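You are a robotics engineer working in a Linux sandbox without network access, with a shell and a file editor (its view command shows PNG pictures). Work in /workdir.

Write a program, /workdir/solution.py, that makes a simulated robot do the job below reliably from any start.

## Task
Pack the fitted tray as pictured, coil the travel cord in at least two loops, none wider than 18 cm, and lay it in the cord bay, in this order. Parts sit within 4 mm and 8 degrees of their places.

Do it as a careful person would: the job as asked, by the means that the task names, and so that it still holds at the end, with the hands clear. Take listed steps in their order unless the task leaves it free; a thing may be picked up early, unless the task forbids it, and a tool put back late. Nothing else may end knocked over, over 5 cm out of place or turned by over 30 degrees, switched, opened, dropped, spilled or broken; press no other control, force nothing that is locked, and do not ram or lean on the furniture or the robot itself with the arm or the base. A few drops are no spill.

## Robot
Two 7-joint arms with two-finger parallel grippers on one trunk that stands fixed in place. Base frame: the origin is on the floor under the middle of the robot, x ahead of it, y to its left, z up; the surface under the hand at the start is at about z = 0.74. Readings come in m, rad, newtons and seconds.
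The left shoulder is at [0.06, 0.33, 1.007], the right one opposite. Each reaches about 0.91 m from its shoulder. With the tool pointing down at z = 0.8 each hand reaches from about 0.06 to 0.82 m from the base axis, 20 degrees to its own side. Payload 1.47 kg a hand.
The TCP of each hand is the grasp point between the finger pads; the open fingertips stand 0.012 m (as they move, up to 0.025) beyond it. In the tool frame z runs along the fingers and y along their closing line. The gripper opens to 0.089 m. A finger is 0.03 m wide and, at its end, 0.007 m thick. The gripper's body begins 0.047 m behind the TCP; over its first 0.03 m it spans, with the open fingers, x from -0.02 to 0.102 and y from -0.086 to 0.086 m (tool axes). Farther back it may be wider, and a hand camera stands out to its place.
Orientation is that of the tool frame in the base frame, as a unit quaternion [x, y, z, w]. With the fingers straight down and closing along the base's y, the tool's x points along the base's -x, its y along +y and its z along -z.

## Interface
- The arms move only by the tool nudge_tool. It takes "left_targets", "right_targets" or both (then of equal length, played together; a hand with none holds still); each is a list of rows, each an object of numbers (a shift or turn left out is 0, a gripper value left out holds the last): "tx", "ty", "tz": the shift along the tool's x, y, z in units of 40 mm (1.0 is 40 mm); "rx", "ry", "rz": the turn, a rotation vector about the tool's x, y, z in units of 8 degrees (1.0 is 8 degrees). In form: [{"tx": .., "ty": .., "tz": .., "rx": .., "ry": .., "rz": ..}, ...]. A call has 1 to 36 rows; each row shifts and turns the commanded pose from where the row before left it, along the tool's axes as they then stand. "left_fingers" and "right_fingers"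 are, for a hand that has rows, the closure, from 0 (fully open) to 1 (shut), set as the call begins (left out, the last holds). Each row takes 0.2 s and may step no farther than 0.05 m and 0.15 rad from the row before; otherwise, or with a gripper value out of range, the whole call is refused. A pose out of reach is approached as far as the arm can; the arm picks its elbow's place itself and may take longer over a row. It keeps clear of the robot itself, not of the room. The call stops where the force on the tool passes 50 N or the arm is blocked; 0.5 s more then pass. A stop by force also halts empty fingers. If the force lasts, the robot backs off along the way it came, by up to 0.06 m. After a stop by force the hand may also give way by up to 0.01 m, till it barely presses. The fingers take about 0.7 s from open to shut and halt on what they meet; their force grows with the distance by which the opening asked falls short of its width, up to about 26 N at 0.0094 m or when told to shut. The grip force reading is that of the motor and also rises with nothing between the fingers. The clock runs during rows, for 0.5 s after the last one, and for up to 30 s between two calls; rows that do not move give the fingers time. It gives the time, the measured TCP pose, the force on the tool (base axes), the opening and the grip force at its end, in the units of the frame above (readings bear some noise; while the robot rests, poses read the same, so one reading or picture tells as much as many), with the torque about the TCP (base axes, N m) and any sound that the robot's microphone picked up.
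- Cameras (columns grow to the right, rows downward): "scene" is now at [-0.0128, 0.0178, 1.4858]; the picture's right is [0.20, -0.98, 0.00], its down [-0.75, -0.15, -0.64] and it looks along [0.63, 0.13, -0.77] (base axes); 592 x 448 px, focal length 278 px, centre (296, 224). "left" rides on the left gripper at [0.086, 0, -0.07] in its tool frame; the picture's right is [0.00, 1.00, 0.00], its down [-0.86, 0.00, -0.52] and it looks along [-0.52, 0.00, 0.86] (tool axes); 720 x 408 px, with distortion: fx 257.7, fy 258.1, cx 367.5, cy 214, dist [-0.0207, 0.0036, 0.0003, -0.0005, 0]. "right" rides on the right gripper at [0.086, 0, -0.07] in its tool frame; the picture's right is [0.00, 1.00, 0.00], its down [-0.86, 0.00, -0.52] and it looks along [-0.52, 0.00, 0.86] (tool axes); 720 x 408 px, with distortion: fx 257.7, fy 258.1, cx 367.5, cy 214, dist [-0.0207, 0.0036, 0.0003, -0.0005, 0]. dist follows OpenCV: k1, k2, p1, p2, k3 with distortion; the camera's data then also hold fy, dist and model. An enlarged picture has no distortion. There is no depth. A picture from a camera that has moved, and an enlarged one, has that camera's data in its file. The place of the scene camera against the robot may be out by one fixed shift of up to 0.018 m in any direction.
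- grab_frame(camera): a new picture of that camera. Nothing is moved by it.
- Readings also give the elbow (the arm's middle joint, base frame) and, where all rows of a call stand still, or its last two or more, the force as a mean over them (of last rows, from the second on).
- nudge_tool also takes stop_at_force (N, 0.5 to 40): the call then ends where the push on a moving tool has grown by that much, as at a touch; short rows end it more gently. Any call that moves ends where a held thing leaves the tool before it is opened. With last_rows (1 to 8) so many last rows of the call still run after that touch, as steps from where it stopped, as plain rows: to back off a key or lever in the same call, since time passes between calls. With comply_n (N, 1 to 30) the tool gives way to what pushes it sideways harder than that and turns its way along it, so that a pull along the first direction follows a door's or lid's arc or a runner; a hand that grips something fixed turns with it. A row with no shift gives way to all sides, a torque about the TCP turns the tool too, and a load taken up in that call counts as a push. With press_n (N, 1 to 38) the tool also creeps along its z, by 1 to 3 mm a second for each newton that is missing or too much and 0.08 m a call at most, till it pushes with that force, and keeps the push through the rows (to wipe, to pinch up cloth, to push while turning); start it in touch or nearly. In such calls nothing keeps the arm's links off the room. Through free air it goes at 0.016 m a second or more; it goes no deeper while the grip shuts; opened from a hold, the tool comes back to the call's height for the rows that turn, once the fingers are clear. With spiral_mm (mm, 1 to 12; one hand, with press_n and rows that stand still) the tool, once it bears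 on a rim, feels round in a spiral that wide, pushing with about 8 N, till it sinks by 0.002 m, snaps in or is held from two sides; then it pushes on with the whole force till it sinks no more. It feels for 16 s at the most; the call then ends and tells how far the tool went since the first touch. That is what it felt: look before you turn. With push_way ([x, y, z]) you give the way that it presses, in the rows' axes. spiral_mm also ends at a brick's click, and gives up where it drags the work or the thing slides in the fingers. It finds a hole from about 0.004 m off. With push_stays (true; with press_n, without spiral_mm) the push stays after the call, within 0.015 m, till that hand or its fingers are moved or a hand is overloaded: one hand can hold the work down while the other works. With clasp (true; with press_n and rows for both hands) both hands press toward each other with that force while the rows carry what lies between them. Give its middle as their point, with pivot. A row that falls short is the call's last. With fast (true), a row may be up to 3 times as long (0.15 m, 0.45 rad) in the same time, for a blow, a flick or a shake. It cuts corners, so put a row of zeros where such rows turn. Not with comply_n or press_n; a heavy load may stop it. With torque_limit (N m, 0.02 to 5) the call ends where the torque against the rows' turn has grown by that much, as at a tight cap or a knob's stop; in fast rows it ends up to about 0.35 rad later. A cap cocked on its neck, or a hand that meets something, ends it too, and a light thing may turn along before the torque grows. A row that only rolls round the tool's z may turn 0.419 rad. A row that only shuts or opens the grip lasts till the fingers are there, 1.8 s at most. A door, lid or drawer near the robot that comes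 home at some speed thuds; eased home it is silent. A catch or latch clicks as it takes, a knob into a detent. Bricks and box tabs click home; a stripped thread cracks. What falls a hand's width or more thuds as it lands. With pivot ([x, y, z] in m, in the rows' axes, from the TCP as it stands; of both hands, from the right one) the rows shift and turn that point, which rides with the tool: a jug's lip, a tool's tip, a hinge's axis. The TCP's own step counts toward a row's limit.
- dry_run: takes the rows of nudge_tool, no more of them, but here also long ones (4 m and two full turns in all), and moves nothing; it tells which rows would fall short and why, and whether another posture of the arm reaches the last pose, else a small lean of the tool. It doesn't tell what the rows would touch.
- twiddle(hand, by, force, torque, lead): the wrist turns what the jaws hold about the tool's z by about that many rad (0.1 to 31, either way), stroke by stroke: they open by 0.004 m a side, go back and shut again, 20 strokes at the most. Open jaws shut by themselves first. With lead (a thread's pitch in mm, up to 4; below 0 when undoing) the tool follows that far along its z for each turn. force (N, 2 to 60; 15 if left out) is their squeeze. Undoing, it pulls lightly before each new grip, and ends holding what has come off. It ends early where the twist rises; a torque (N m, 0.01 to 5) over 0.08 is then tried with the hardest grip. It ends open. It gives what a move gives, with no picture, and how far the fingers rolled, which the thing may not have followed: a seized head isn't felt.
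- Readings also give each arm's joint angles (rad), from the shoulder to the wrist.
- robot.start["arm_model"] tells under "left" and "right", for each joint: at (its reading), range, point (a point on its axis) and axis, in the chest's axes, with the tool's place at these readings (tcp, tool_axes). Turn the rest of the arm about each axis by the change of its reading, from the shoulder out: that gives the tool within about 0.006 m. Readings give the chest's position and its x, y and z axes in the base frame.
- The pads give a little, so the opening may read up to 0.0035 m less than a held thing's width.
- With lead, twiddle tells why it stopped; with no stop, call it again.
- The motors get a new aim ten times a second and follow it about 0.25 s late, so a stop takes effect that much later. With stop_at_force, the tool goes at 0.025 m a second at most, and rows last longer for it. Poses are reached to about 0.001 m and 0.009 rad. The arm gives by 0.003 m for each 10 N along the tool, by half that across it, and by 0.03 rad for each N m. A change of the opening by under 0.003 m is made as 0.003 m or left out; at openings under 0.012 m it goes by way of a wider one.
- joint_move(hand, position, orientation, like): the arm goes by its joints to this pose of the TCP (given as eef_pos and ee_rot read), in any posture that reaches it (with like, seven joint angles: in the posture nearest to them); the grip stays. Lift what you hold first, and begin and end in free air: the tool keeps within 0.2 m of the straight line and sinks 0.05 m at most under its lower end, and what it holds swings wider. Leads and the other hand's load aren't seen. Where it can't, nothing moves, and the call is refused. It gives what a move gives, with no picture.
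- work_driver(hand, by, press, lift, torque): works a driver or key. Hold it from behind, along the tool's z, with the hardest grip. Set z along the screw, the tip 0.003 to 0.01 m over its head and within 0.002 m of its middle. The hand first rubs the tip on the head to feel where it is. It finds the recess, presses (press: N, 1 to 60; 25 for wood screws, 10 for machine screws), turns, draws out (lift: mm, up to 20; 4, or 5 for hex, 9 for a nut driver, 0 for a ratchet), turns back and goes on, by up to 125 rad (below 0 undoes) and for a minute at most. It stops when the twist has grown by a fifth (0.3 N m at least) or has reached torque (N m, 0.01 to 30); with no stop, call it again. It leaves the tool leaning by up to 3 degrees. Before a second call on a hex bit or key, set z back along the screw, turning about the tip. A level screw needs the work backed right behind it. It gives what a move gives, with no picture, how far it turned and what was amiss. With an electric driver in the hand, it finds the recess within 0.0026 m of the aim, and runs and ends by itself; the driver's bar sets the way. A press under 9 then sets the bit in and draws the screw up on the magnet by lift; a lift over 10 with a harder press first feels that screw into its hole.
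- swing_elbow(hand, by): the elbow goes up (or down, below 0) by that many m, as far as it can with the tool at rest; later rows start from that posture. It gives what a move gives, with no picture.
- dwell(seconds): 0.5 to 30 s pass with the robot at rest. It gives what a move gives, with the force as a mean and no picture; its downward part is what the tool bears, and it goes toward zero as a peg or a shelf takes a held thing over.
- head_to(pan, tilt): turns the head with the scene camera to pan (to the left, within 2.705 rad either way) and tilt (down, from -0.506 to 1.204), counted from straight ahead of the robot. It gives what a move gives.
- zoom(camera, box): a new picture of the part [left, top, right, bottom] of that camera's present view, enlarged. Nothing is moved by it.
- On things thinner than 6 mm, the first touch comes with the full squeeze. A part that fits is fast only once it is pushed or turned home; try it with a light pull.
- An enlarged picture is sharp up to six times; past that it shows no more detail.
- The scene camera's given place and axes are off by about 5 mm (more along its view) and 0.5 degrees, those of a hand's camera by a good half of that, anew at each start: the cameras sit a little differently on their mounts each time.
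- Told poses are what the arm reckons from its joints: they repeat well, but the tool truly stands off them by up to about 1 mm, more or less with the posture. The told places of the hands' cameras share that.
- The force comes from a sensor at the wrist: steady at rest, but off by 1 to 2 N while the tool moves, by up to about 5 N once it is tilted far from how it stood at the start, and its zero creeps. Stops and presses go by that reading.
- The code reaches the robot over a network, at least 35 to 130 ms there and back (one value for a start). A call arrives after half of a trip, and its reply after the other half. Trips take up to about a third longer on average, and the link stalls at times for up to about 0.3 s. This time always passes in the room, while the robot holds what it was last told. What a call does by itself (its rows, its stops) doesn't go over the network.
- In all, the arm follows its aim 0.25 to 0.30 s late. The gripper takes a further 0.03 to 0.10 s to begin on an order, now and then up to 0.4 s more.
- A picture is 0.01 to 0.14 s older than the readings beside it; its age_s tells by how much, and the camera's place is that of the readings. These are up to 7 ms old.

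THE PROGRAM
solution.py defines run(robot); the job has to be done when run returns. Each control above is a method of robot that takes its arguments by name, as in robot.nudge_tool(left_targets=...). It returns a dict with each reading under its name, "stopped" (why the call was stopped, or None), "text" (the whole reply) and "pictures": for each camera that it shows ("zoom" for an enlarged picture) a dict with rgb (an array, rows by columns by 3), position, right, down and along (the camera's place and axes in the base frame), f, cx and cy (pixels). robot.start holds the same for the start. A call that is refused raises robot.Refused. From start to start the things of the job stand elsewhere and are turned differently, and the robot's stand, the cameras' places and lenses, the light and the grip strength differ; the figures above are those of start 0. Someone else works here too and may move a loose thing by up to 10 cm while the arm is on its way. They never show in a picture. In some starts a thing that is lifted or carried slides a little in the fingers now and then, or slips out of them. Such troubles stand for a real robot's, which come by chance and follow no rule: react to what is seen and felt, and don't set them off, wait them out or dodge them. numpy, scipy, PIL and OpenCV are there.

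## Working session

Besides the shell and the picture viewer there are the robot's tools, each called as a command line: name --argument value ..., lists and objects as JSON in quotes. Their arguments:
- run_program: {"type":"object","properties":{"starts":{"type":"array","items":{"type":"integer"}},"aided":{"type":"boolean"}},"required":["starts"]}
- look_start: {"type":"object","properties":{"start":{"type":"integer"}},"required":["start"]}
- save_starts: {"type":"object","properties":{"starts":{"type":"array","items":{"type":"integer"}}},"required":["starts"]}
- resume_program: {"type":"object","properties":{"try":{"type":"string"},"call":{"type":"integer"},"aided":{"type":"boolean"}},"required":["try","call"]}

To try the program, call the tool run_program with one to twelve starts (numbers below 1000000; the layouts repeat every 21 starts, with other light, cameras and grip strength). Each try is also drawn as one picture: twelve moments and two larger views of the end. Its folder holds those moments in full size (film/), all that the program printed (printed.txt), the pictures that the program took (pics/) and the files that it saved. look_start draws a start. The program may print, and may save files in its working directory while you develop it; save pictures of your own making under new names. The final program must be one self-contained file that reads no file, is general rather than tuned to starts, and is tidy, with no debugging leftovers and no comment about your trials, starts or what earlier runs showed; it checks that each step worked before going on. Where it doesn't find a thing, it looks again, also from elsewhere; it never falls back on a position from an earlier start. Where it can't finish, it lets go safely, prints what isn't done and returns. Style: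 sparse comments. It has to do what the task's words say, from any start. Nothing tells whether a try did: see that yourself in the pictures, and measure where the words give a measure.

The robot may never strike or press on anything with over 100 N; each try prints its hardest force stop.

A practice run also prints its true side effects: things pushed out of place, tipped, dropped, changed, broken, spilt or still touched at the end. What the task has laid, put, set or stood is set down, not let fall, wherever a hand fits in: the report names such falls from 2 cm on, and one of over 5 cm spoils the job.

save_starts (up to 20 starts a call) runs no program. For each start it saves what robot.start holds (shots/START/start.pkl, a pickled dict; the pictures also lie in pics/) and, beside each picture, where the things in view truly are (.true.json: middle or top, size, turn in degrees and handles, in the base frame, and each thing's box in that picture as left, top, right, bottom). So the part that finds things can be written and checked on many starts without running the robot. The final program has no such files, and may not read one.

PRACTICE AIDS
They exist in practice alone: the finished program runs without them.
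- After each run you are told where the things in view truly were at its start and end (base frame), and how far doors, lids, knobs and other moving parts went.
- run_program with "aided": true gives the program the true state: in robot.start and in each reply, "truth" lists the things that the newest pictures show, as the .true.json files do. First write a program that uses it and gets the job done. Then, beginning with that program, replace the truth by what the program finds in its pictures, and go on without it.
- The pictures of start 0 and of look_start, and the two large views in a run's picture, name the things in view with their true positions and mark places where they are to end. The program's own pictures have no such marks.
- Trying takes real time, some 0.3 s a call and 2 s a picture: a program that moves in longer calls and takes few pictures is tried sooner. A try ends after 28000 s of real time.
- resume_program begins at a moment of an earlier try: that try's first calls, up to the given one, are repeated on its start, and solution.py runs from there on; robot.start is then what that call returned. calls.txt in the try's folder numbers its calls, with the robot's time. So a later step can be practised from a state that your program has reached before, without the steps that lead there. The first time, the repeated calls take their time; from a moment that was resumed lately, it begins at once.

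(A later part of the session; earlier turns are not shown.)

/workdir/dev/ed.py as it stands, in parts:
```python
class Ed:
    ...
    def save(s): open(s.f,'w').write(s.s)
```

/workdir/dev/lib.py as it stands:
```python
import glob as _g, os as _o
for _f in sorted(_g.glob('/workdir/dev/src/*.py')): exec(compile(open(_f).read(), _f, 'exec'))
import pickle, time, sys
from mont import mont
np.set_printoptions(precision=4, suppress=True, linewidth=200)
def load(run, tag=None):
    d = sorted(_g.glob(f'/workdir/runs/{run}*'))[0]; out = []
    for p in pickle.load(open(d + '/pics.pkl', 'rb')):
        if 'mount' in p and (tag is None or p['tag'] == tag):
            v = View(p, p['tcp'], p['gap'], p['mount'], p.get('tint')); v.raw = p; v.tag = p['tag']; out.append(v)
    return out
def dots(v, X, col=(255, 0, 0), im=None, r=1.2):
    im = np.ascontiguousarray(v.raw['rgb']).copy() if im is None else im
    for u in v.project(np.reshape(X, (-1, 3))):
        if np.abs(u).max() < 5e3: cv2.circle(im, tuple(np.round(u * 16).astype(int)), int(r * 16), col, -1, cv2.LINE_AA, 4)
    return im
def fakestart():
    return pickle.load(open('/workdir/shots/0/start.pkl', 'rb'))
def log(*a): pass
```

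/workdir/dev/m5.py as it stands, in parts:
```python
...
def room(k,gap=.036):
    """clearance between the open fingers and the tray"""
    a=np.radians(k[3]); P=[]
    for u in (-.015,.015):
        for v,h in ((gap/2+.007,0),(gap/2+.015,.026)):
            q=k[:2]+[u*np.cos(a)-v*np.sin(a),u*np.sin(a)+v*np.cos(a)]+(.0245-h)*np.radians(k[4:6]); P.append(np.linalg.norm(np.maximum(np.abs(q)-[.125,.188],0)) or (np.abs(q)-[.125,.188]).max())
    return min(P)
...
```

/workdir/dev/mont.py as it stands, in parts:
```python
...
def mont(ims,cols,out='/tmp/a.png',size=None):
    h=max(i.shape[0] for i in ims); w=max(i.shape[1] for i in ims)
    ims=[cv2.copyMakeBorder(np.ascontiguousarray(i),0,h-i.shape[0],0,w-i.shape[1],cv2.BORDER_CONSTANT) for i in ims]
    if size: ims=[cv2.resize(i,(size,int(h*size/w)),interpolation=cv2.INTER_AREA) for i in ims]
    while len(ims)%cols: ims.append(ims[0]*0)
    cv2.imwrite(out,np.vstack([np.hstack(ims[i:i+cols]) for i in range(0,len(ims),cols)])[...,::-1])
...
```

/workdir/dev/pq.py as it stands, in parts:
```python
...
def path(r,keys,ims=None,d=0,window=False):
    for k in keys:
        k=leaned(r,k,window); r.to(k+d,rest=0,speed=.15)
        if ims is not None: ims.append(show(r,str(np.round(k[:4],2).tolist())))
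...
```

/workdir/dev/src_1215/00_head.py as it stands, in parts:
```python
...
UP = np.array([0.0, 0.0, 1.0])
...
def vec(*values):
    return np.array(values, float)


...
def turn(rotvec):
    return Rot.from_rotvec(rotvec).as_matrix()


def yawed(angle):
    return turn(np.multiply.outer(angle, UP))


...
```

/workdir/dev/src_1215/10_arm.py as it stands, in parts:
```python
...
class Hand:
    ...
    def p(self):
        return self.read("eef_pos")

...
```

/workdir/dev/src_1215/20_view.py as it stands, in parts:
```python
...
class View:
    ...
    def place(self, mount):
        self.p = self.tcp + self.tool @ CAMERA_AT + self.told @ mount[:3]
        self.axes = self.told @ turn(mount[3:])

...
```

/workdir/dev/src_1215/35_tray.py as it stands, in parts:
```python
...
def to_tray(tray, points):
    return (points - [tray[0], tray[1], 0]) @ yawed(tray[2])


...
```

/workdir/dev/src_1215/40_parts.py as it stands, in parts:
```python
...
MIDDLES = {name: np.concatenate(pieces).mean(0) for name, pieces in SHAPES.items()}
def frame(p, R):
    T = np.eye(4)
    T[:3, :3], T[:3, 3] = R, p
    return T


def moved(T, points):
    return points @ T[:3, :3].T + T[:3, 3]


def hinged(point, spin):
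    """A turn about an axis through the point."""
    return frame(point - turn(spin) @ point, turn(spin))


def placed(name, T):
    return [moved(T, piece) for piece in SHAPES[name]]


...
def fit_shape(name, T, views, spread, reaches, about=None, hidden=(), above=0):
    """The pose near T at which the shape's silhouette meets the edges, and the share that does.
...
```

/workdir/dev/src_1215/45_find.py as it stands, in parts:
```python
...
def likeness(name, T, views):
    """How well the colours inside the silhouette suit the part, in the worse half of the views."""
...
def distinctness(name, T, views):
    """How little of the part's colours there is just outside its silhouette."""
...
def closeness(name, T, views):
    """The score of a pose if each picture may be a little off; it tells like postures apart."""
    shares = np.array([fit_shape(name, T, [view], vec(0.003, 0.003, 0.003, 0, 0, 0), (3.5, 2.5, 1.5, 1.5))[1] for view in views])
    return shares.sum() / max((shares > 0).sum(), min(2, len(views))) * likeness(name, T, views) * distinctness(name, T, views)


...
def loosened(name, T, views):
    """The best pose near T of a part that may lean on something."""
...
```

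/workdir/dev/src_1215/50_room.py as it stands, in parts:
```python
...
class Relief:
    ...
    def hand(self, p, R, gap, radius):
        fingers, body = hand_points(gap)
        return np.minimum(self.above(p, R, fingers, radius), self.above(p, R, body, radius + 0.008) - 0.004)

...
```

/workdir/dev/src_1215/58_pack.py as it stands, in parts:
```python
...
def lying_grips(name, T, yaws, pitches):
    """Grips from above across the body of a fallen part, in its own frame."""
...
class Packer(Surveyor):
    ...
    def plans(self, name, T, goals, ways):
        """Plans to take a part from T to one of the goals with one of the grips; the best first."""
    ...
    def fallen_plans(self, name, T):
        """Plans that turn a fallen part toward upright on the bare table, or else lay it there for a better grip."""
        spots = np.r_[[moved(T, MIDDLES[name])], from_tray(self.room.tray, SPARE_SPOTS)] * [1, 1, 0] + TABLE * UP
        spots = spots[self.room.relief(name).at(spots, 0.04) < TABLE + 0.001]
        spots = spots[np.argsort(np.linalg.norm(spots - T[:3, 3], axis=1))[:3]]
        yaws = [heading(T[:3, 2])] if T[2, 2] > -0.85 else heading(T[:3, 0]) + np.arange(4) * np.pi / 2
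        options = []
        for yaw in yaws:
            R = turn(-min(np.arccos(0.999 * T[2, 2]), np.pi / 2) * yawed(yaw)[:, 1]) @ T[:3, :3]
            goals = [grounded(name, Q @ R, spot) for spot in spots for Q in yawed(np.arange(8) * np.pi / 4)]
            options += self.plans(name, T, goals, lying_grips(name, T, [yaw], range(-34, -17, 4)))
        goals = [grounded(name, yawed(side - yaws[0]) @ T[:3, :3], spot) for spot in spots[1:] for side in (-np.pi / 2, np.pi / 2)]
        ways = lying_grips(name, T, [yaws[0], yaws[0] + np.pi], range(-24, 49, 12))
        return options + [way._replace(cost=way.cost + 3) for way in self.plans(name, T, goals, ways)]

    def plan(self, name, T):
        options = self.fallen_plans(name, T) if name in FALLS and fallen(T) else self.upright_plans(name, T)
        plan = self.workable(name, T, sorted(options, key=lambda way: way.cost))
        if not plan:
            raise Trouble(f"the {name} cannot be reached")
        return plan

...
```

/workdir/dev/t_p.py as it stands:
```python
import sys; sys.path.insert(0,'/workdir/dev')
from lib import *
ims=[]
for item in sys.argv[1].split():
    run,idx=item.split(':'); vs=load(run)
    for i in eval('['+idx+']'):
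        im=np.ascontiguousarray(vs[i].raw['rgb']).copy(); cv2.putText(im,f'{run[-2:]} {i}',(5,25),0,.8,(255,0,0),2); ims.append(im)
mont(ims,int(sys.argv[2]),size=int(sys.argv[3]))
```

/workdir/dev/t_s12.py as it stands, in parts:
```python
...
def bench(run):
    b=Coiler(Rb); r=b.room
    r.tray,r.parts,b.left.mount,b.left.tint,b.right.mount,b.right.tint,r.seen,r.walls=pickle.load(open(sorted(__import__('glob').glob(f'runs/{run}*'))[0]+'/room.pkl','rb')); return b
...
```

```bash
cd /workdir && cat dev/src/57_look.py dev/src/90_main.py && grep -n "FALLS" dev/src/*.py | head
```

```text
# ---------------------------------------------------------------- surveying the table

ORDER = ["diffuser", "nozzle", "adapter", "spray", "cap", "brush", "dryer"]
LEFT_TRAY = [((-0.06, 0.05, 0.27), (-0.02, 0.02), -100), ((-0.06, -0.06, 0.27), (-0.02, -0.02), 70)]
LEFT_SIDE = [((-0.05, 0.2, 0.3), (0.05, 0.35), 30), ((0.1, 0.25, 0.3), (0.08, 0.35), 20)]
RIGHT_TRAY = [((-0.06, -0.05, 0.27), (-0.02, -0.02), 100), ((-0.1, -0.02, 0.3), (-0.05, -0.02), 0),
              ((-0.08, -0.12, 0.3), (-0.03, -0.1), -70)]
RIGHT_SIDE = [((-0.06, -0.25, 0.35), (-0.02, -0.33), -70), ((-0.18, -0.37, 0.33), (-0.16, -0.37), 0),
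              ((0.14, -0.34, 0.33), (0.16, -0.34), 0), ((-0.02, -0.55, 0.35), (0.0, -0.42), 90)]
FRONT = [((-0.22, -0.1, 0.33), (-0.22, -0.05), 80), ((-0.25, 0.06, 0.33), (-0.22, 0.1), 80)]
ROUND = [((-0.08, 0.07, 0.24), (0, 0), -20), ((-0.08, -0.09, 0.24), (0, 0), 25)]
ALL_ROUND = [((0.16 * x, 0.16 * y, 0.2), (0, 0), facing) for x, y, facing in ((0, -1, -90), (1, 0, 0), (0, 1, 90), (-1, 0, 180))]
FOUND = 0.38


class Surveyor(Bench):
    """Knows where things are; upset holds the parts that may have fallen."""

    def __init__(self, robot):
        super().__init__(robot)
        self.upset = set()

    def overlook_tray(self):
        """A view of the whole tray, and its rough pose."""
        for eye in ((0.55, 0.09, 1.17), (0.52, -0.02, 1.2), (0.45, 0.2, 1.2), (0.6, 0.12, 1.12)):
            view = self.glance(self.left, vec(*eye), vec(eye[0] + 0.03, eye[1], TABLE), 0)
            tray = spot_tray(view) if view else None
            if tray is not None:
                return view, fit_tray([view], tray)[0]
        raise Trouble("the tray is nowhere to be seen")

    def survey(self):
        room = self.room
        first, tray = self.overlook_tray()
        left = [first] + self.tour(self.left, tray, LEFT_TRAY)
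        beside = self.tour(self.left, tray, LEFT_SIDE)
        right = self.tour(self.right, tray, RIGHT_TRAY)
        loose = self.tour(self.right, tray, RIGHT_SIDE)
        views = left + beside + right + loose
        hands = [self.left] * len(left + beside) + [self.right] * len(right + loose)
        room.tray, share = fit_tray(views, tray, hands=hands)
        log("tray", room.tray, round(share, 2))  #D
        for hand in self.hands:
            own = [view for view, owner in zip(views, hands) if owner is hand]
            hand.tint = table_tint(own, room.tray)
            for view in own:
                view.tint = hand.tint
        room.carve(views, ~room.walls)
        room.find_walls()
        for name in ORDER:
            self.search(name, beside if name == "dryer" else loose)

    def spots(self, views):
        """Where something might rest within these views."""
        spots = box_points(np.arange(0.25, 1.05, 0.005), np.arange(-0.7, 0.6, 0.005), [TABLE])
        inside = [np.abs(view.project(spots) / view.rgb.shape[1::-1] - 0.5).max(1) < 0.48 for view in views]
        spots = spots[(np.sum(inside, 0) >= min(2, len(views))) & (Relief(self.room.walls * TALL).at(spots) == 0)]
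        spots[self.room.on_tray(spots), 2] = FLOOR
        return spots

    def search(self, name, views, leads=()):
        """Look for a part anywhere in these views, and leaning near any of the leads."""
        spots = self.spots(views)
        for other, T in self.room.parts.items():
            if other != name:
                spots = spots[np.linalg.norm(spots[:, :2] - T[:2, 3], axis=1) > 0.02]
        low = Relief(self.room.seen).at(spots) < TABLE + 0.15
        falls = [None, *FALLS.get(name, [])] if name in self.upset else [None]
        fits = [find(name, views, some, fall) for some in (spots[low], spots[~low]) if len(some) for fall in falls]
        if name in self.upset:
            fits = [(T, closeness(name, T, views)) for T, _ in fits]
        fits = sorted(fits, key=lambda fit: -fit[1])[:3]
        if leads and (not fits or fits[0][1] < 0.72):
            leaning = [loosened(name, T, views) for T in [*leads, *[T for T, _ in fits]]]
            fits += [(T, closeness(name, T, views) - 0.06) for T in leaning]
        T, score = max(fits, key=lambda fit: fit[1], default=(None, 0))
        log("search", name, *([] if T is None else [T[:3, 3], T[:3, 2].round(2)]), np.array([s for _, s in fits]).round(2))  #D
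        self.room.parts.pop(name, None)
        if score > FOUND:
            self.room.parts[name] = right_way_up(name, T, views) if leads else T
            self.room.forget(name)
        return score > FOUND

    def examine(self, name):
        """Look at a part that may have fallen from all round."""
        room = self.room
        for _ in range(2):
            T = room.parts[name]
            middle = moved(T, MIDDLES[name])
            views = self.tour(self.left if middle[1] > room.tray[1] + 0.03 else self.right, middle, ALL_ROUND, 0.25)
            if room.on_tray(middle):
                self.refit_tray(views)
            if not self.search(name, views, [T]):
                return
            if np.linalg.norm(moved(room.parts[name], MIDDLES[name]) - middle) < 0.06:
                break
        log("examined", name, moved(room.parts[name], MIDDLES[name]), room.parts[name][:3, 2].round(2), truth(self, name) and [truth(self, name)[k] for k in ("centre", "tilt", "yaw")])  #D
        self.upset.discard(name)

    def others(self, name):
        return [piece for other, T in self.room.parts.items() if other != name for piece in placed(other, T)]

    def confirm(self, name, views):
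        """Fit a part anew near where it was last seen."""
        if name not in self.room.parts:
            return False
        T = self.room.parts[name]
        spread = vec(0.004, 0.004, 0, 0, 0, 0.1 * (name in PERIODS or fallen(T)))
        above = RING_TOP if np.linalg.norm((T - self.place(name))[:2, 3]) < 0.01 else 0
        starts = [frame(shift, np.eye(3)) @ T for shift in np.r_[[vec(0, 0, 0)], box_points((-0.003, 0.003), (-0.003, 0.003), [0])]]
        fit, score = best_fit(name, starts, views, spread, (4, 2.5, 1.5, 1.5), above=above)
        colour = likeness(name, fit, views)
        log("confirm", name, (fit - T)[:3, 3] * 1000, round(np.degrees(rotvec(fit[:3, :3] @ T[:3, :3].T)[2]), 1), round(colour, 2), round(score / (colour + 1e-9), 2))  #D
        there = colour > 0.2 and score > 0.55 * colour
        if there:
            self.room.parts[name] = fit
        return there

    def place(self, name):
        """The pose in which a part belongs."""
        x, y, z, yaw = PLACES[name]
        T = frame(from_tray(self.room.tray, vec(x, y, TABLE + z)), yawed(self.room.tray[2] + np.radians(yaw)))
        if name == "cap" and "spray" in self.room.parts:
            T[:2, 3] = self.room.parts["spray"][:2, 3]
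        return T

    def refit_tray(self, views):
        """Follow the tray, and what lies in it, if it has been pushed."""
        room, hidden = self.room, self.others(None)
        tray, share = room.tray, 0
        for shift in np.r_[[vec(0, 0, 0)], box_points((-0.004, 0.004), (-0.004, 0.004), [0])]:
            if share < 0.8:
                tray, share = max((tray, share), fit_tray(views, room.tray + shift, hidden, reaches=(3.9, 3, 2, 1.5)), key=lambda fit: fit[1])
        if share < 0.5:
            view, tray = self.overlook_tray()
            tray, share = fit_tray([view, *views, *self.tour(self.left, tray, LEFT_TRAY)], tray, hidden)
        log("refit tray", (tray - room.tray) * 1000, round(share, 2))  #D
        if share > 0.5:
            change = frame(vec(*tray[:2], 0), yawed(tray[2] - room.tray[2])) @ frame(-vec(*room.tray[:2], 0), np.eye(3))
            if np.abs(tray - room.tray)[:2].max() > 0.0025:
                room.parts = {name: change @ T if room.on_tray(T[:3, 3]) else T for name, T in room.parts.items()}
            room.tray = tray

    def beside_tray(self, points):
        return to_tray(self.room.tray, points)[..., 1] < -TRAY_HALF[1]

    def review_loose(self):
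        """Look again at everything to the right of the tray."""
        room = self.room
        views = self.tour(self.right, room.tray, RIGHT_SIDE)
        room.carve(views, self.beside_tray(CELLS))
        for name in [name for name, T in room.parts.items() if self.beside_tray(T[:3, 3])]:
            if self.confirm(name, views) or self.search(name, views):
                room.forget(name)

    def review(self, name):
        """Look again at a part that is on or near the tray."""
        room = self.room
        middle = moved(room.parts[name], MIDDLES[name])
        if middle[1] > room.tray[1] + 0.2:
            views = self.tour(self.left, room.tray, LEFT_SIDE)
            if not self.confirm(name, views):
                self.search(name, views)
            return
        views = self.tour(self.left if middle[1] > room.tray[1] else self.right, middle, ROUND, 0.25)
        if room.on_tray(middle):
            self.refit_tray(views)
        if not self.confirm(name, views):
            self.upset.add(name)

    def locate(self, name):
        """The present pose of a part, from new pictures."""
        room = self.room
        if name in room.parts and name not in self.upset:
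            self.review_loose() if self.beside_tray(room.parts[name][:3, 3]) else self.review(name)
        if name in room.parts and name in self.upset:
            self.examine(name)
        for hand, stops in ((self.right, RIGHT_SIDE), (self.right, RIGHT_TRAY), (self.right, FRONT), (self.left, LEFT_SIDE)):
            if name not in room.parts and self.search(name, self.tour(hand, room.tray, stops)) and name in self.upset:
                self.examine(name)
        if name not in room.parts:
            self.upset.add(name)
            raise Trouble(f"the {name} is nowhere to be seen")
        return room.parts[name]


# ---------------------------------------------------------------- the job

def withdraw(bench):
    """Set down whatever a hand still holds, and take both hands clear."""
    for hand in bench.hands:
        try:
            if hand.gap > 0.0025 and hand.read("gripper_force") > 15:
                hand.move(vec(*hand.p[:2], PLUG_GRIP), step=0.005, stop_at_force=4)
                bench.release(hand, hand.gap + OPENING)
            bench.park(hand)
        except Trouble as trouble:
            print(trouble)


def run(robot):
    bench, done = Coiler(robot), []
    try:
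        bench.survey()
        for name in ORDER:
            bench.pack(name)
            done.append(name)
        bench.coil()
        bench.tidy_coil()
        done.append("cord")
        bench.check_parts([name for name in ORDER if name != "spray"])
        print("The tray is packed and the cord is coiled in its bay.")
    except Trouble as trouble:
        print(f"Stopped because {trouble}. Not done:", ", ".join(n for n in [*ORDER, "cord"] if n not in done) or "the last check")
    finally:
        withdraw(bench)
dev/src/45_find.py:27:FALLS = {"nozzle": [(115, 0, 0)], "adapter": [(90, 0, 0), (0, 90, 0)], "spray": [(90, 0, 0)], "cap": [(90, 0, 0)]}
dev/src/57_look.py:68:        falls = [None, *FALLS.get(name, [])] if name in self.upset else [None]
dev/src/58_pack.py:188:        options = self.fallen_plans(name, T) if name in FALLS and fallen(T) else self.upright_plans(name, T)
```

```bash
cd /workdir && grep -n -A24 "def pick" runs/048_start9/solution.py | grep -n "fingers" ; grep -E "^(gripped|LOST)" runs/048_start9/log.txt | tail -3 | cut -c1-200; grep -E "^(gripped|LOST)" runs/048_start10/log.txt | cut -c1-200 | head -6; for d in runs/058_*; do echo $d $(grep -E "^(DROP |LOST|SLID|FAILED)" $d/log.txt | cut -d' ' -f1,2 | tr '\n' ','); done; grep -h "^in hand" runs/05[57]_*/log.txt | awk '{gsub(/[\[\]]/," "); a=($3^2+$4^2+$5^2)^.5; if(a>3.5) print}' | head -20
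```

```text
6:1171-        hand.fingers(plan.width + OPENING)
16:1181-            raise Trouble(f"the fingers met something beside the {name}")
17:1182-        hand.fingers(0)
gripped cap right 0.0357 0.028 [ 0.2149 -0.5238 -0.0323] 23.7 #79
gripped cap right 0.0357 0.028 [ 0.2866  0.4213 -0.1323] 23.7 #91
gripped cap right 0.0353 0.028 [-0.3261  0.6243 -0.9323] 24.4 #96
gripped diffuser right 0.0508 0.051 [-0.1484 -0.0203  0.6447] 27.7 #17
gripped nozzle right 0.0508 0.056 [ 0.0992 -0.2956 -0.3161] 27.9 #26
gripped nozzle left 0.0557 0.056 [ 0.6333 -0.2881  0.2305] 28.1 #31
gripped adapter left 0.0 0.038 [ 0.4303  0.1773 -0.1018] 22.7 #40
gripped adapter right 0.0319 0.032 [0.6614 0.7128 0.6873] 27.6 #45
gripped adapter left 0.0319 0.032 [-0.13   -0.0146  0.5873] 27.6 #50
runs/058_start44 DROP diffuser,LOST diffuser,FAILED diffuser,DROP nozzle,LOST nozzle,
runs/058_start45 LOST adapter,DROP spray,LOST spray,DROP cap,LOST cap,
runs/058_start53 DROP diffuser,LOST diffuser,DROP spray,LOST spray,
runs/058_start54 DROP diffuser,LOST diffuser,DROP cap,LOST cap,
runs/058_start55 DROP diffuser,LOST diffuser,DROP spray,LOST spray,LOST spray,
runs/058_start56 DROP nozzle,LOST nozzle,DROP brush,LOST brush,
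runs/058_start57 DROP nozzle,SLID nozzle,FAILED nozzle,DROP spray,LOST spray,
runs/058_start58 DROP cap,LOST cap,FAILED cap,DROP dryer,LOST dryer,FAILED cap,
runs/058_start59 DROP spray,LOST spray,DROP cap,LOST cap,
runs/058_start60 DROP diffuser,LOST diffuser,DROP spray,LOST spray,
in hand  11.1 -0.5 27.2  39.5 0.24 #81
in hand  1.7 0.  6.1  6.2 0.81 #84
in hand  1.8 0.1 6.   5.9 0.74 #89
in hand  10.4 -0.9 27.3  35.8 0.25 #84
in hand   6.6 -1.6 21.2  30.2 0.31 #81
in hand  -3.8 -0.   2.1  -4.4 0.89 #41
in hand  -3.6  0.6 -1.4  -2.4 0.76 #73
in hand   2.2 -0.2  6.3  8.7 0.79 #74
in hand  2.4 0.2 3.3  4.5 0.75 #69
in hand   2.7  0.1 -3.1  -1.7 0.27 #33
```

```bash
cd /workdir && grep -B4 -A3 "^LOST adapter" runs/058_start45/log.txt | cut -c1-200; echo; grep -B3 -A2 "^LOST spray" runs/058_start55/log.txt | cut -c1-200; echo; grep -n -E "^(DROP|LOST|search diff|examined|TROUBLE|FAILED|plug)" runs/058_start44/log.txt | cut -c1-170 | head -14; python3 dev/t_p.py "058_start44:18,19,20,21 058_start57:37,38,39,40" 4 480;  grep -n -E "^(examined cap)" runs/058_start58/log.txt | head -2
```

```text
plan adapter left 1.25 tilt 18 spin 60 [0.7656 0.1461 0.745 ] 117 #39
confirm adapter [0.7049 0.5404 0.    ] -0.1 0.84 1.0 #40
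gripped adapter left 0.038 0.038 [-0.3 -0.2  1.2] 20.9 #40
in hand [-1.4  0.4  0.2] -1.4 0.7 #41
LOST adapter stopped in row 6 (..the held thing left the tool; the commanded p 0.0 [0.7014 0.0174 0.7798] #41
TROUBLE the adapter slipped out of the fingers 127 #41
refit tray [-0.6723 -0.102  -0.4366] 0.66 #45
search adapter [ 0.6655 -0.0124  0.745 ] [0. 0. 1.] [ 0.5   0.21  0.19 -0.05  0.43  0.37  0.13] #45

DROP spray [-0.0935 -0.4502  0.8018] 157 #51
carried lift 0.042 0.012 [ 1.2  3.8 43.7] #51
in hand [-0.6525  0.2106 -0.3603] -0.4 0.03 #52
LOST spray stopped in row 2 (.. the held thing left the tool; the commanded  0.0 [ 0.5402 -0.277   0.7236] #52
TROUBLE the spray slipped out of the fingers 165 #52
search spray [ 0.4504 -0.3999  0.754 ] [0. 1. 0.] [0.79 0.27 0.08] #56
--
confirm spray [-1.5 -1.1  0. ] -0.0 0.8 0.96 #66
gripped spray right 0.0276 0.028 [-0.0835  0.0888 -0.1245] 27.9 #66
in hand [-0.0113 -0.7049  0.418 ] 0.2 0.47 #67
LOST spray stopped in row 4 (.. the held thing left the tool; the commanded  0.0 [ 0.5835 -0.305   0.7603] #67
TROUBLE the spray slipped out of the fingers 217 #67
search spray [ 0.563  -0.3142  0.754 ] [0.86 0.5  0.  ] [0.69 0.28 0.36 0.63 0.28] #70

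1:DROPS {np.str_('nozzle'): 0.8720932148249451, np.str_('diffuser'): 0.4321549714483733} #0
3:search diffuser [ 0.5565 -0.2645  0.74  ] [0. 0. 1.] [0.63 0.09] #12
21:DROP diffuser [-0.0426 -0.1967  0.8412] 42 #18
22:LOST diffuser None 0.0 [ 0.5888 -0.1093  0.7518] #18
23:TROUBLE the diffuser slipped out of the fingers 48 #18
25:search diffuser [ 0.5842 -0.1508  0.74  ] [0. 0. 1.] [ 0.25  0.06  0.    0.21 -0.02] #22
26:search diffuser [ 0.582  -0.1528  0.74  ] [0. 0. 1.] [0.25 0.13] #26
27:search diffuser [ 0.5829 -0.1594  0.74  ] [0. 0. 1.] [0.25 0.06] #29
28:search diffuser [0.8821 0.2267 0.74  ] [0. 0. 1.] [0.07 0.02] #31
29:search diffuser [0.6838 0.3972 0.74  ] [0. 0. 1.] [0.16 0.05] #33
30:TROUBLE the diffuser is nowhere to be seen 79 #33
32:search diffuser [ 0.5823 -0.1528  0.74  ] [0. 0. 1.] [0.27 0.12] #37
33:search diffuser [ 0.5836 -0.1599  0.74  ] [0. 0. 1.] [0.22 0.05] #40
34:search diffuser [0.8832 0.2336 0.74  ] [0. 0. 1.] [0.07 0.03] #42
104:examined cap [0.6798 0.0687 0.759 ] [0.6 0.8 0. ] [[0.676, 0.065, 0.759], 90, -36.0] #68
```

View /tmp/a.png

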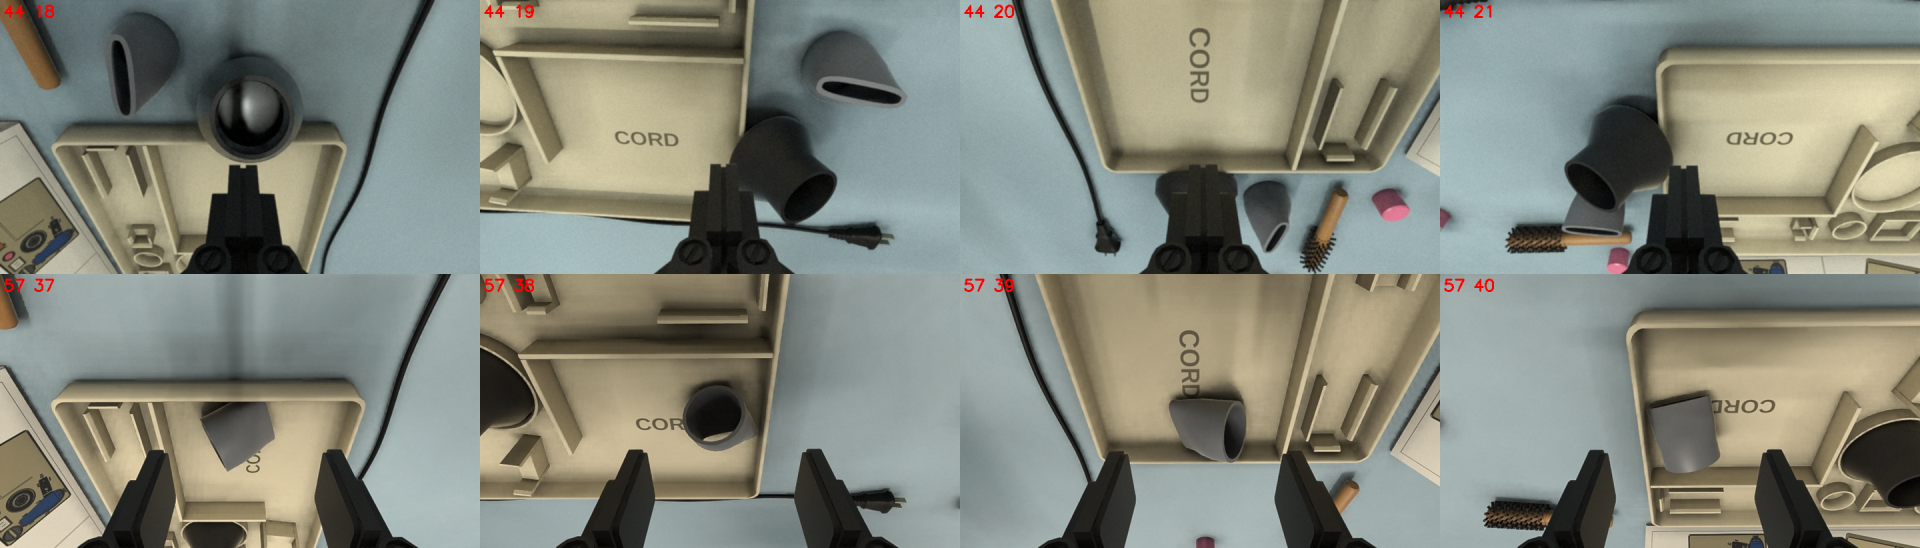

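```bash
cd /workdir && sed -n 20,198p dev/src/45_find.py; cat dev/t_s12.py | head -30
```

```text
    "spray": ["pink white", "white", "white"],
    "cap": ["pink"] * 2,
    "brush": ["wood", "wood", "wood black"],
    "dryer": ["blue black"] * 3 + ["blue"] * 5 + ["blue black"] * 7,
    "plug": ["black"] * 5,
}
POSTURES = {"dryer": frame(0.042 * UP, turn([0.24, 0.14, 0])), "plug": frame(0.009 * UP, np.eye(3))}
FALLS = {"nozzle": [(115, 0, 0)], "adapter": [(90, 0, 0), (0, 90, 0)], "spray": [(90, 0, 0)], "cap": [(90, 0, 0)]}
# The turn after which a part looks the same again; round parts have none.
PERIODS = {"nozzle": np.pi, "adapter": np.pi, "brush": 2 * np.pi, "dryer": 2 * np.pi, "plug": 2 * np.pi}


def tones(image):
    r, g, b = np.moveaxis(np.log(image + 6), -1, 0)
    return np.stack([(r + g + b) / 3, r - g, b - g], -1)


def table_tint(views, tray):
    """The colour of the table in one camera's pictures, taken round the front of the tray."""
    spots = from_tray(tray, box_points(np.arange(-0.3, 0.1, 0.01), np.arange(-0.35, 0.35, 0.01), [TABLE]))
    spots = spots[(np.abs(to_tray(tray, spots)[:, :2]) > TRAY_HALF + 0.04).any(1)]
    return np.nanmedian(np.concatenate([tones(sample(masked(view), view.project(spots))) for view in views]), 0)


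def paints(view):
    """How likely each pixel shows each paint; NaN on the gripper."""
    if view.paints is None:
        tone = tones(view.rgb) - view.tint.astype(np.float32)
        free = ~view.gripper()
        ground = [tone[..., 0][free & (np.abs(tone[..., 1:] - PAINTS[name][1:3]).max(2) < 0.04)] - brighter
                  for name, brighter in (("table", 0), ("tray", 0.12))]
        tone[..., 0] -= np.percentile(np.concatenate(ground + [np.zeros(200)]), 70)
        burnt = view.rgb.min(2) > np.where(tone[..., 0] > 0.12, 205, 249)
        tone[burnt, 1:] = PAINTS["white"][1:3]  # highlights lose their colour

        def fit(name, shift=0):
            middle, spread = np.float32(PAINTS[name]).reshape(2, 3)
            return (1 + (((tone - middle - np.float32(shift)) / spread) ** 2).sum(2) / 8) ** -5.5 / spread.prod()

        fits = {name: fit(name) for name in PAINTS}
        for name, shift in WARMED.items():
            fits[name] = 0.55 * fits[name] + 0.25 * fit(name, shift / 2) + 0.2 * fit(name, shift)
        total = np.where(free, sum(fits.values()) + 3, np.nan)
        view.paints = {name: fits[name] / total for name in fits}
    return view.paints


def coat(view, names):
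    return sum(paints(view)[name] for name in names.split())


def average(values, axis=None, default=0.0):
    """Mean of the known values, drawn toward the default where there are hardly any."""
    return (np.nansum(values, axis) + 0.5 * default) / (np.isfinite(values).sum(axis) + 0.5)


def likeness(name, T, views):
    """How well the colours inside the silhouette suit the part, in the worse half of the views."""
    rates = []
    for view in views:
        best = np.full(view.rgb.shape[:2], -1, np.float32)
        for piece, names in zip(placed(name, T), COATS[name]):
            mask = view.cover([piece.mean(0) + 0.9 * (piece - piece.mean(0))])
            best[mask] = np.maximum(best[mask], coat(view, names)[mask])
        if (best >= 0).sum() > 80:
            rates.append(best[best >= 0].mean())
    return np.mean(sorted(rates)[:len(rates) // 2 + 1]) if rates else 0.0


def distinctness(name, T, views):
    """How little of the part's colours there is just outside its silhouette."""
    rates = []
    for view in views:
        mask, scale = view.cover(placed(name, T)).astype(np.uint8), np.clip(view.scale(T[:3, 3]) / 1000, 0.5, 4)
        band = cv2.dilate(mask, disc(5 * scale)) > cv2.dilate(mask, disc(1.5 * scale))
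        rates.append(coat(view, " ".join(set(" ".join(COATS[name]).split())))[band])
    return 1 - average(np.concatenate(rates))


def guesses(name, views, spots, postures, count=4):
    """Likely poses of a part that lies in one of the postures at one of the spots, by colour alone."""
    inner, outer, images = [], [], []
    for piece, names in zip(SHAPES[name], COATS[name]):
        way = piece[2::10] - piece.mean(0)
        inner.append(piece.mean(0) + 0.7 * way)
        outer.append(piece[2::10] + 0.008 * unit(way))
        images.append([coat(view, names) for view in views])

    def rate(points, pictures):
        return average(np.array([sample(image, view.project(points)) for view, image in zip(views, pictures)]), 0, 0.3)

    core = len(inner) // 2
    rated = []
    for posture in postures:
        turned = frame(moved(posture, inner[core].mean(0)) * [-1, -1, 0], np.eye(3)) @ posture
        rough = rate(spots[:, None] + moved(turned, inner[core][::3]), images[core]).mean(1)
        near = spots[np.argsort(-rough)[:min(2500, (rough > 0.35).sum() + 1)], None]
        score = np.mean([rate(near + moved(turned, a), pictures).mean(1) ** 2
                         - 0.6 * rate(near + moved(turned, b), pictures).mean(1) ** 2
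                         for a, b, pictures in zip(inner, outer, images)], 0)
        rated += [(score[i], near[i, 0], turned) for i in np.argsort(-score)[:150]]
    picks = []
    for _, spot, turned in sorted(rated, key=lambda entry: -entry[0]):
        alike = [np.abs(turned[:2, :2] - other[:2, :2]).max() for at, other in picks if np.abs(spot - at).max() < 0.025]
        if len(picks) < count and len(alike) < 2 and min(alike, default=1) > 0.6:
            picks.append((spot, turned))
    return [frame(spot, np.eye(3)) @ turned for spot, turned in picks]


def best_fit(name, starts, views, spread, reaches, alone=False, **options):
    """The best pose reached from several starts, and its score from 0 to 1; alone if it has to stand out."""
    fits = [fit_shape(name, T, views, spread, reaches, **options) for T in starts]
    return max([(T, share * likeness(name, T, views) * (distinctness(name, T, views) if alone else 1))
                for T, share in fits], key=lambda fit: fit[1])


def closeness(name, T, views):
    """The score of a pose if each picture may be a little off; it tells like postures apart."""
    shares = np.array([fit_shape(name, T, [view], vec(0.003, 0.003, 0.003, 0, 0, 0), (3.5, 2.5, 1.5, 1.5))[1] for view in views])
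    return shares.sum() / max((shares > 0).sum(), min(2, len(views))) * likeness(name, T, views) * distinctness(name, T, views)


def grounded(name, R, spot=(0, 0, 0)):
    """The pose of a part so turned that rests with its middle over the spot."""
    points = np.concatenate(SHAPES[name]) @ R.T
    return frame(spot - vec(*points.mean(0)[:2], points[:, 2].min()), R)


def fallen(T):
    return T[2, 2] < 0.85


def find(name, views, spots, fall=None):
    """The best pose of a part that rests at one of the spots, upright or after this fall, and its score."""
    rest = POSTURES.get(name, np.eye(4)) if fall is None else grounded(name, turn(np.radians(fall)))
    period = PERIODS.get(name, 0.1) if fall is None else 2 * np.pi
    yaws = np.arange(0, period, np.pi / 16 if name in ("brush", "dryer", "plug", "spray") else np.pi / 8)
    spread = vec(0.01, 0.01, 0, 0, 0, 0.3 * (period > 1))
    starts = guesses(name, views, spots, [frame(0, yawed(yaw)) @ rest for yaw in yaws], 10 if period > 1 else 6)
    T, _ = best_fit(name, starts, views, spread, (7, 5, 3, 2), True)
    twists = {"nozzle": (0, -0.3, 0.3), "adapter": (0, np.pi / 2)}.get(name, (0,)) if fall is None else (0, np.pi, -0.4, 0.4)
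    for _ in range(2):
        middle = moved(T, MIDDLES[name]) * [1, 1, 0]
        starts = [frame(middle + shift, yawed(twist)) @ frame(-middle, np.eye(3)) @ T
                  for twist in twists for shift in box_points((-0.002, 0.002), (-0.002, 0.002), [0])]
        T, score = best_fit(name, starts + [T], views, spread, (4, 2.5, 1.5, 1.5), True)
    return T, score


def loosened(name, T, views):
    """The best pose near T of a part that may lean on something."""
    for lean in (0.4, 0.3, 0.15):
        about = frame(moved(T, MIDDLES[name]), np.eye(3))
        starts = [frame(0.015 * lean * UP, np.eye(3)) @ about @ frame(0, turn(lean * axis)) @ np.linalg.solve(about, T)
                  for axis in yawed(np.arange(6) * np.pi / 3)[:, :, 0]]
        T, _ = best_fit(name, starts + [T], views, vec(0.01, 0.01, 0.01, 0.3, 0.3, 0.3), (20 * lean, 3, 2, 1.5), True, about=about)
    return T


def blemish(T, height, views):
    """How uneven a part's end face at this height looks; a middling value if no view faces it."""
    face = box_points(*[np.arange(-11, 12) / 1000] * 2, [height])
    face, rates = moved(T, face[np.hypot(face[:, 0], face[:, 1]) < 0.0115]), []
    for view in views:
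        grey = sample(masked(view), view.project(face)).mean(1)
        if unit(view.p - face[0]) @ T[:3, 2] * (1 if height else -1) > 0.35 and np.isfinite(grey).all():
            rates.append(1 - np.divide(*np.percentile(grey, [3, 90])))
    return np.mean(rates) if rates else 0.3


def right_way_up(name, T, views):
    """The adapter and the cap have the same outline either way up; their holes tell the ends apart."""
    height = SHAPES[name][-1][:, 2].max()
    holes_on_top = blemish(T, height, views) - blemish(T, 0, views)
    if holes_on_top * {"adapter": 1, "cap": -1}.get(name, 0) < 0:
        return T @ frame(height * UP, turn([np.pi, 0, 0]))
    return T


from lib import *
class Rb: start=fakestart()
def bench(run):
    b=Coiler(Rb); r=b.room
    r.tray,r.parts,b.left.mount,b.left.tint,b.right.mount,b.right.tint,r.seen,r.walls=pickle.load(open(sorted(__import__('glob').glob(f'runs/{run}*'))[0]+'/room.pkl','rb')); return b
if __name__=='__main__':
    b=bench('051_start12'); V=load('051_start12'); vs=V[8:12]
    for v in V: v.place(b.right.mount); v.tint=b.right.tint
    sp=b.spots(vs); d=np.linalg.norm(sp[:,:2]-[.4576,-.3988],axis=1); print(len(sp),d.min())
    for vs in (V[8:12],V[43:47],V[87:91]):
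        T,s=find('adapter',vs,sp[d<.03]); print(T[:3,3],s,likeness('adapter',T,vs))
        print([g[:2,3].round(3).tolist() for g in guesses('adapter',vs,sp,[frame(0,yawed(y)) for y in np.arange(0,np.pi,np.pi/8)],12)])
    ims=[dots(v,np.concatenate(placed('adapter',T))[::7]) for v in V[8:12]]
    cv2.imwrite('/tmp/a.png',np.vstack([np.hstack(ims[:2]),np.hstack(ims[2:])])[...,::-1])
```

```bash
cd /workdir && cat > dev/t_df.py <<'E'
import sys; sys.path.insert(0,'/workdir/dev')
from lib import *
from t_s12 import bench
b=bench('058_start44'); V=load('058_start44')
for v in V: v.place(b.right.mount); v.tint=b.right.tint
vs=V[18:22]; name='diffuser'
T=frame(vec(0.5842,-0.1508,0.74),np.eye(3)); ims=[]
L=loosened(name,T,vs)
def rep(T): print(moved(T,MIDDLES[name]),T[:3,2],'close',round(closeness(name,T,vs),2),'like',round(likeness(name,T,vs),2),'dist',round(distinctness(name,T,vs),2),[round(fit_shape(name, T, [view], vec(0.003, 0.003, 0.003, 0, 0, 0), (3.5, 2.5, 1.5, 1.5))[1],2) for view in vs])
rep(T); rep(L)
G=frame(vec(.583,-.160,.752),turn([.4,0,0])); G=loosened(name,G,vs); rep(G)
for X in (L,G): ims+=[dots(v,np.concatenate(placed(name,X))[::3]) for v in vs]
mont(ims,4,size=480)
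E
python3 dev/t_df.py; grep -n "diffuser" dev/src/40_parts.py dev/src/45_find.py | cut -c1-260; sed -n 1,19p dev/src/45_find.py
```

```text
[ 0.5842 -0.1508  0.7648] [0. 0. 1.] close 0.25 like 0.51 dist 0.79 [np.float64(0.65), np.float64(0.55), np.float64(0.57), np.float64(0.67)]
[ 0.5826 -0.1497  0.7716] [-0.0197  0.3545  0.9348] close 0.26 like 0.54 dist 0.77 [np.float64(0.62), np.float64(0.61), np.float64(0.57), np.float64(0.71)]
[ 0.5818 -0.1622  0.7796] [-0.046  -0.5112  0.8582] close 0.5 like 0.85 dist 0.77 [np.float64(0.92), np.float64(0.87), np.float64(0.43), np.float64(0.83)]
dev/src/40_parts.py:20:    "diffuser": loft([0, 13, 18, 28.5, 36.5, 56], [40, 40, 37, 29.2, 25.5, 25.5]),
dev/src/45_find.py:17:    "diffuser": ["black grey"] * 3 + ["black"] * 2,
# ---------------------------------------------------------------- finding the parts

# Logarithmic brightness, red/green and blue/green against the table, then the spread of each.
PAINTS = {
    "table": (-0.15, 0.0, 0.0, 0.3, 0.02, 0.02),
    "tray": (-0.15, 0.17, -0.22, 0.4, 0.03, 0.04),
    "grey": (-0.7, 0.06, -0.02, 0.3, 0.025, 0.02),
    "white": (0.0, 0.1, -0.07, 0.35, 0.028, 0.025),
    "black": (-1.7, 0.06, -0.04, 0.45, 0.08, 0.07),
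    "pink": (-0.3, 0.5, 0.08, 0.45, 0.17, 0.07),
    "wood": (-0.7, 0.31, -0.32, 0.45, 0.07, 0.11),
    "blue": (-0.7, -0.26, 0.36, 0.4, 0.11, 0.12),
}
# The tray throws warm light on what stands in it.
WARMED = {"grey": vec(0, 0.075, -0.08), "white": vec(0, 0.04, -0.045), "black": vec(0, 0.11, -0.11)}
COATS = {
    "diffuser": ["black grey"] * 3 + ["black"] * 2,
    "nozzle": ["grey"] * 4 + ["grey black"],
    "adapter": ["white grey", "white"],
```

View /tmp/a.png

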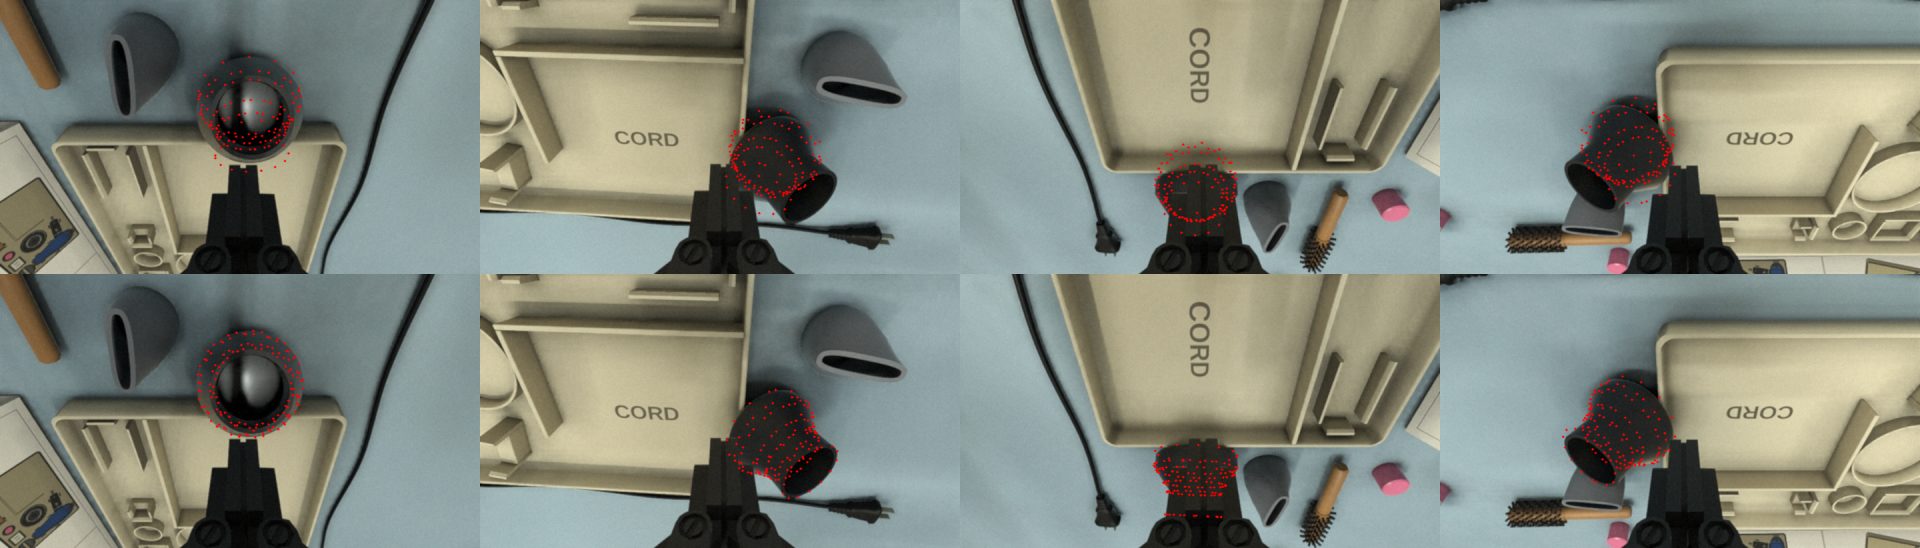

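```bash
cd /workdir && cat dev/ed.py && cat > /tmp/e1.py <<'E'
import sys; sys.path.insert(0,'/workdir/dev')
from ed import Ed
e=Ed('45_find.py')
e.rep('''        starts = [frame(0.015 * lean * UP, np.eye(3)) @ about @ frame(0, turn(lean * axis)) @ np.linalg.solve(about, T)
                  for axis in yawed(np.arange(6) * np.pi / 3)[:, :, 0]]
''','''        axes = yawed(np.arange(6) * np.pi / 3)[:, :, 0]
        starts = [frame(0.015 * lean * UP, np.eye(3)) @ hinged(about[:3, 3], lean * axis) @ T for axis in axes]
        if lean > 0.3:
            points = np.concatenate(placed(name, T))
            starts += [hinged(points[(points @ (np.cross(axis, UP) - 2 * UP)).argmax()], 0.5 * axis) @ T for axis in axes]
''')
e.save()
E
grep -n -A4 "def hinged" dev/src/*.py; python3 /tmp/e1.py && python3 dev/t_df.py
```

```text
class Ed:
    def __init__(s,f): s.f='/workdir/dev/src/'+f; s.s=open(s.f).read()
    def rep(s,a,b):
        assert s.s.count(a)==1,(s.s.count(a),a); s.s=s.s.replace(a,b); return s
    def between(s,a,b,new):
        i=s.s.index(a); j=s.s.index(b,i) if b else len(s.s); s.s=s.s[:i]+new+s.s[j:]; return s
    def save(s): open(s.f,'w').write(s.s)
dev/src/40_parts.py:47:def hinged(point, spin):
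dev/src/40_parts.py-48-    """A turn about an axis through the point."""
dev/src/40_parts.py-49-    return frame(point - turn(spin) @ point, turn(spin))
dev/src/40_parts.py-50-
dev/src/40_parts.py-51-
[ 0.5842 -0.1508  0.7648] [0. 0. 1.] close 0.25 like 0.51 dist 0.79 [np.float64(0.65), np.float64(0.55), np.float64(0.57), np.float64(0.67)]
[ 0.5817 -0.1623  0.7796] [-0.0532 -0.5183  0.8535] close 0.48 like 0.84 dist 0.77 [np.float64(0.88), np.float64(0.89), np.float64(0.4), np.float64(0.82)]
[ 0.5818 -0.1622  0.7796] [-0.046  -0.5112  0.8582] close 0.5 like 0.85 dist 0.77 [np.float64(0.92), np.float64(0.87), np.float64(0.43), np.float64(0.83)]
```

```bash
cd /workdir && cat > /tmp/e2.py <<'E'
import sys; sys.path.insert(0,'/workdir/dev')
from ed import Ed
e=Ed('58_pack.py')
e.rep('''        ways = lying_grips(name, T, [yaws[0], yaws[0] + np.pi], range(-24, 49, 12))
        return options + [way._replace(cost=way.cost + 3) for way in self.plans(name, T, goals, ways)]
''','''        for quarters, extra in (((0, 2), 3), ((1, 3), 6)):  # across it, or end to end
            ways = lying_grips(name, T, yaws[0] + np.array(quarters) * np.pi / 2, range(-24, 49, 12))
            options += [way._replace(cost=way.cost + extra) for way in self.plans(name, T, goals, ways)]
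        return options
''')
e.save()
E
python3 /tmp/e2.py; cat > dev/t_ur.py <<'E'
import sys; sys.path.insert(0,'/workdir/dev')
from lib import *
from t_s12 import bench
for run,name in (('058_start57','nozzle'),('058_start58','cap')):
    b=bench(run); T=b.room.parts[name]; print(name,to_tray(b.room.tray,moved(T,MIDDLES[name])),T[:3,2]); t=time.time()
    try: p=b.plan(name,T); print(p.cost,p.hand.side,p.width,(T@p.grip).round(3),p.goal[:3,3])
    except Trouble as e: print(e)
    print(time.time()-t)
E
python3 dev/t_ur.py; sed -n 15,30p dev/src/40_parts.py | cut -c1-200
```

```text
nozzle [-0.0269 -0.1462  0.7621] [-0.8773 -0.2276 -0.4226]
6.196652205016728 left 0.063 [[ 0.251 -0.968  0.     0.599]
 [-0.968 -0.251 -0.    -0.042]
 [-0.    -0.    -1.     0.776]
 [ 0.     0.     0.     1.   ]] [ 0.5295 -0.1389  0.7698]
0.550835371017456
cap [0.0543 0.0089 0.759 ] [0.5068 0.8621 0.    ]
the cap cannot be reached
0.0503077507019043
    return [piece @ axes + at for piece in pieces]


HANDLE_WAY = yawed(np.radians(-101.3))[:, 0]
SHAPES = {
    "diffuser": loft([0, 13, 18, 28.5, 36.5, 56], [40, 40, 37, 29.2, 25.5, 25.5]),
    "nozzle": loft([0, 15.5, 27.7, 35.6, 44.4, 54], [25.5, 25.5, 27.2, 27.6, 28, 28],
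                   [25.5, 25.5, 20, 15.5, 10.4, 7.5], [2, 2, 2.3, 2.55, 2.7, 3]),
    "adapter": loft([0, 38.5], 19, 16, 12) + loft([38.5, 40], [19, 17.8], [16, 14.8], 12),
    "spray": loft([0, 49.3], 14) + loft([49.3, 58], 10.3) + loft([58, 69.7], 5.6),
    "cap": loft([0, 22.6, 24], [14, 14, 12.55]),
    "brush": laid(loft([-75, -71, 7], [5, 8, 8]) + loft([7, 73], 15.7), vec(1, 0, 0), 0.0155 * UP),
    "dryer": laid(loft([0, 3, 10, 20, 32, 60, 80, 100, 120, 140, 162],
                       [8.5, 16.8, 24, 29.9, 34.5, 36.6, 33.6, 28.9, 25.1, 21.9, 20.7]), vec(1, 0, 0))
    + laid(loft([25, 52, 100, 119, 120, 136], [16.8, 17.8, 16.4, 13.1, 6.5, 5], [14, 14.8, 13.9, 12.7, 7.9, 4], 2.8),
           HANDLE_WAY, (0.054, 0, 0)),
```

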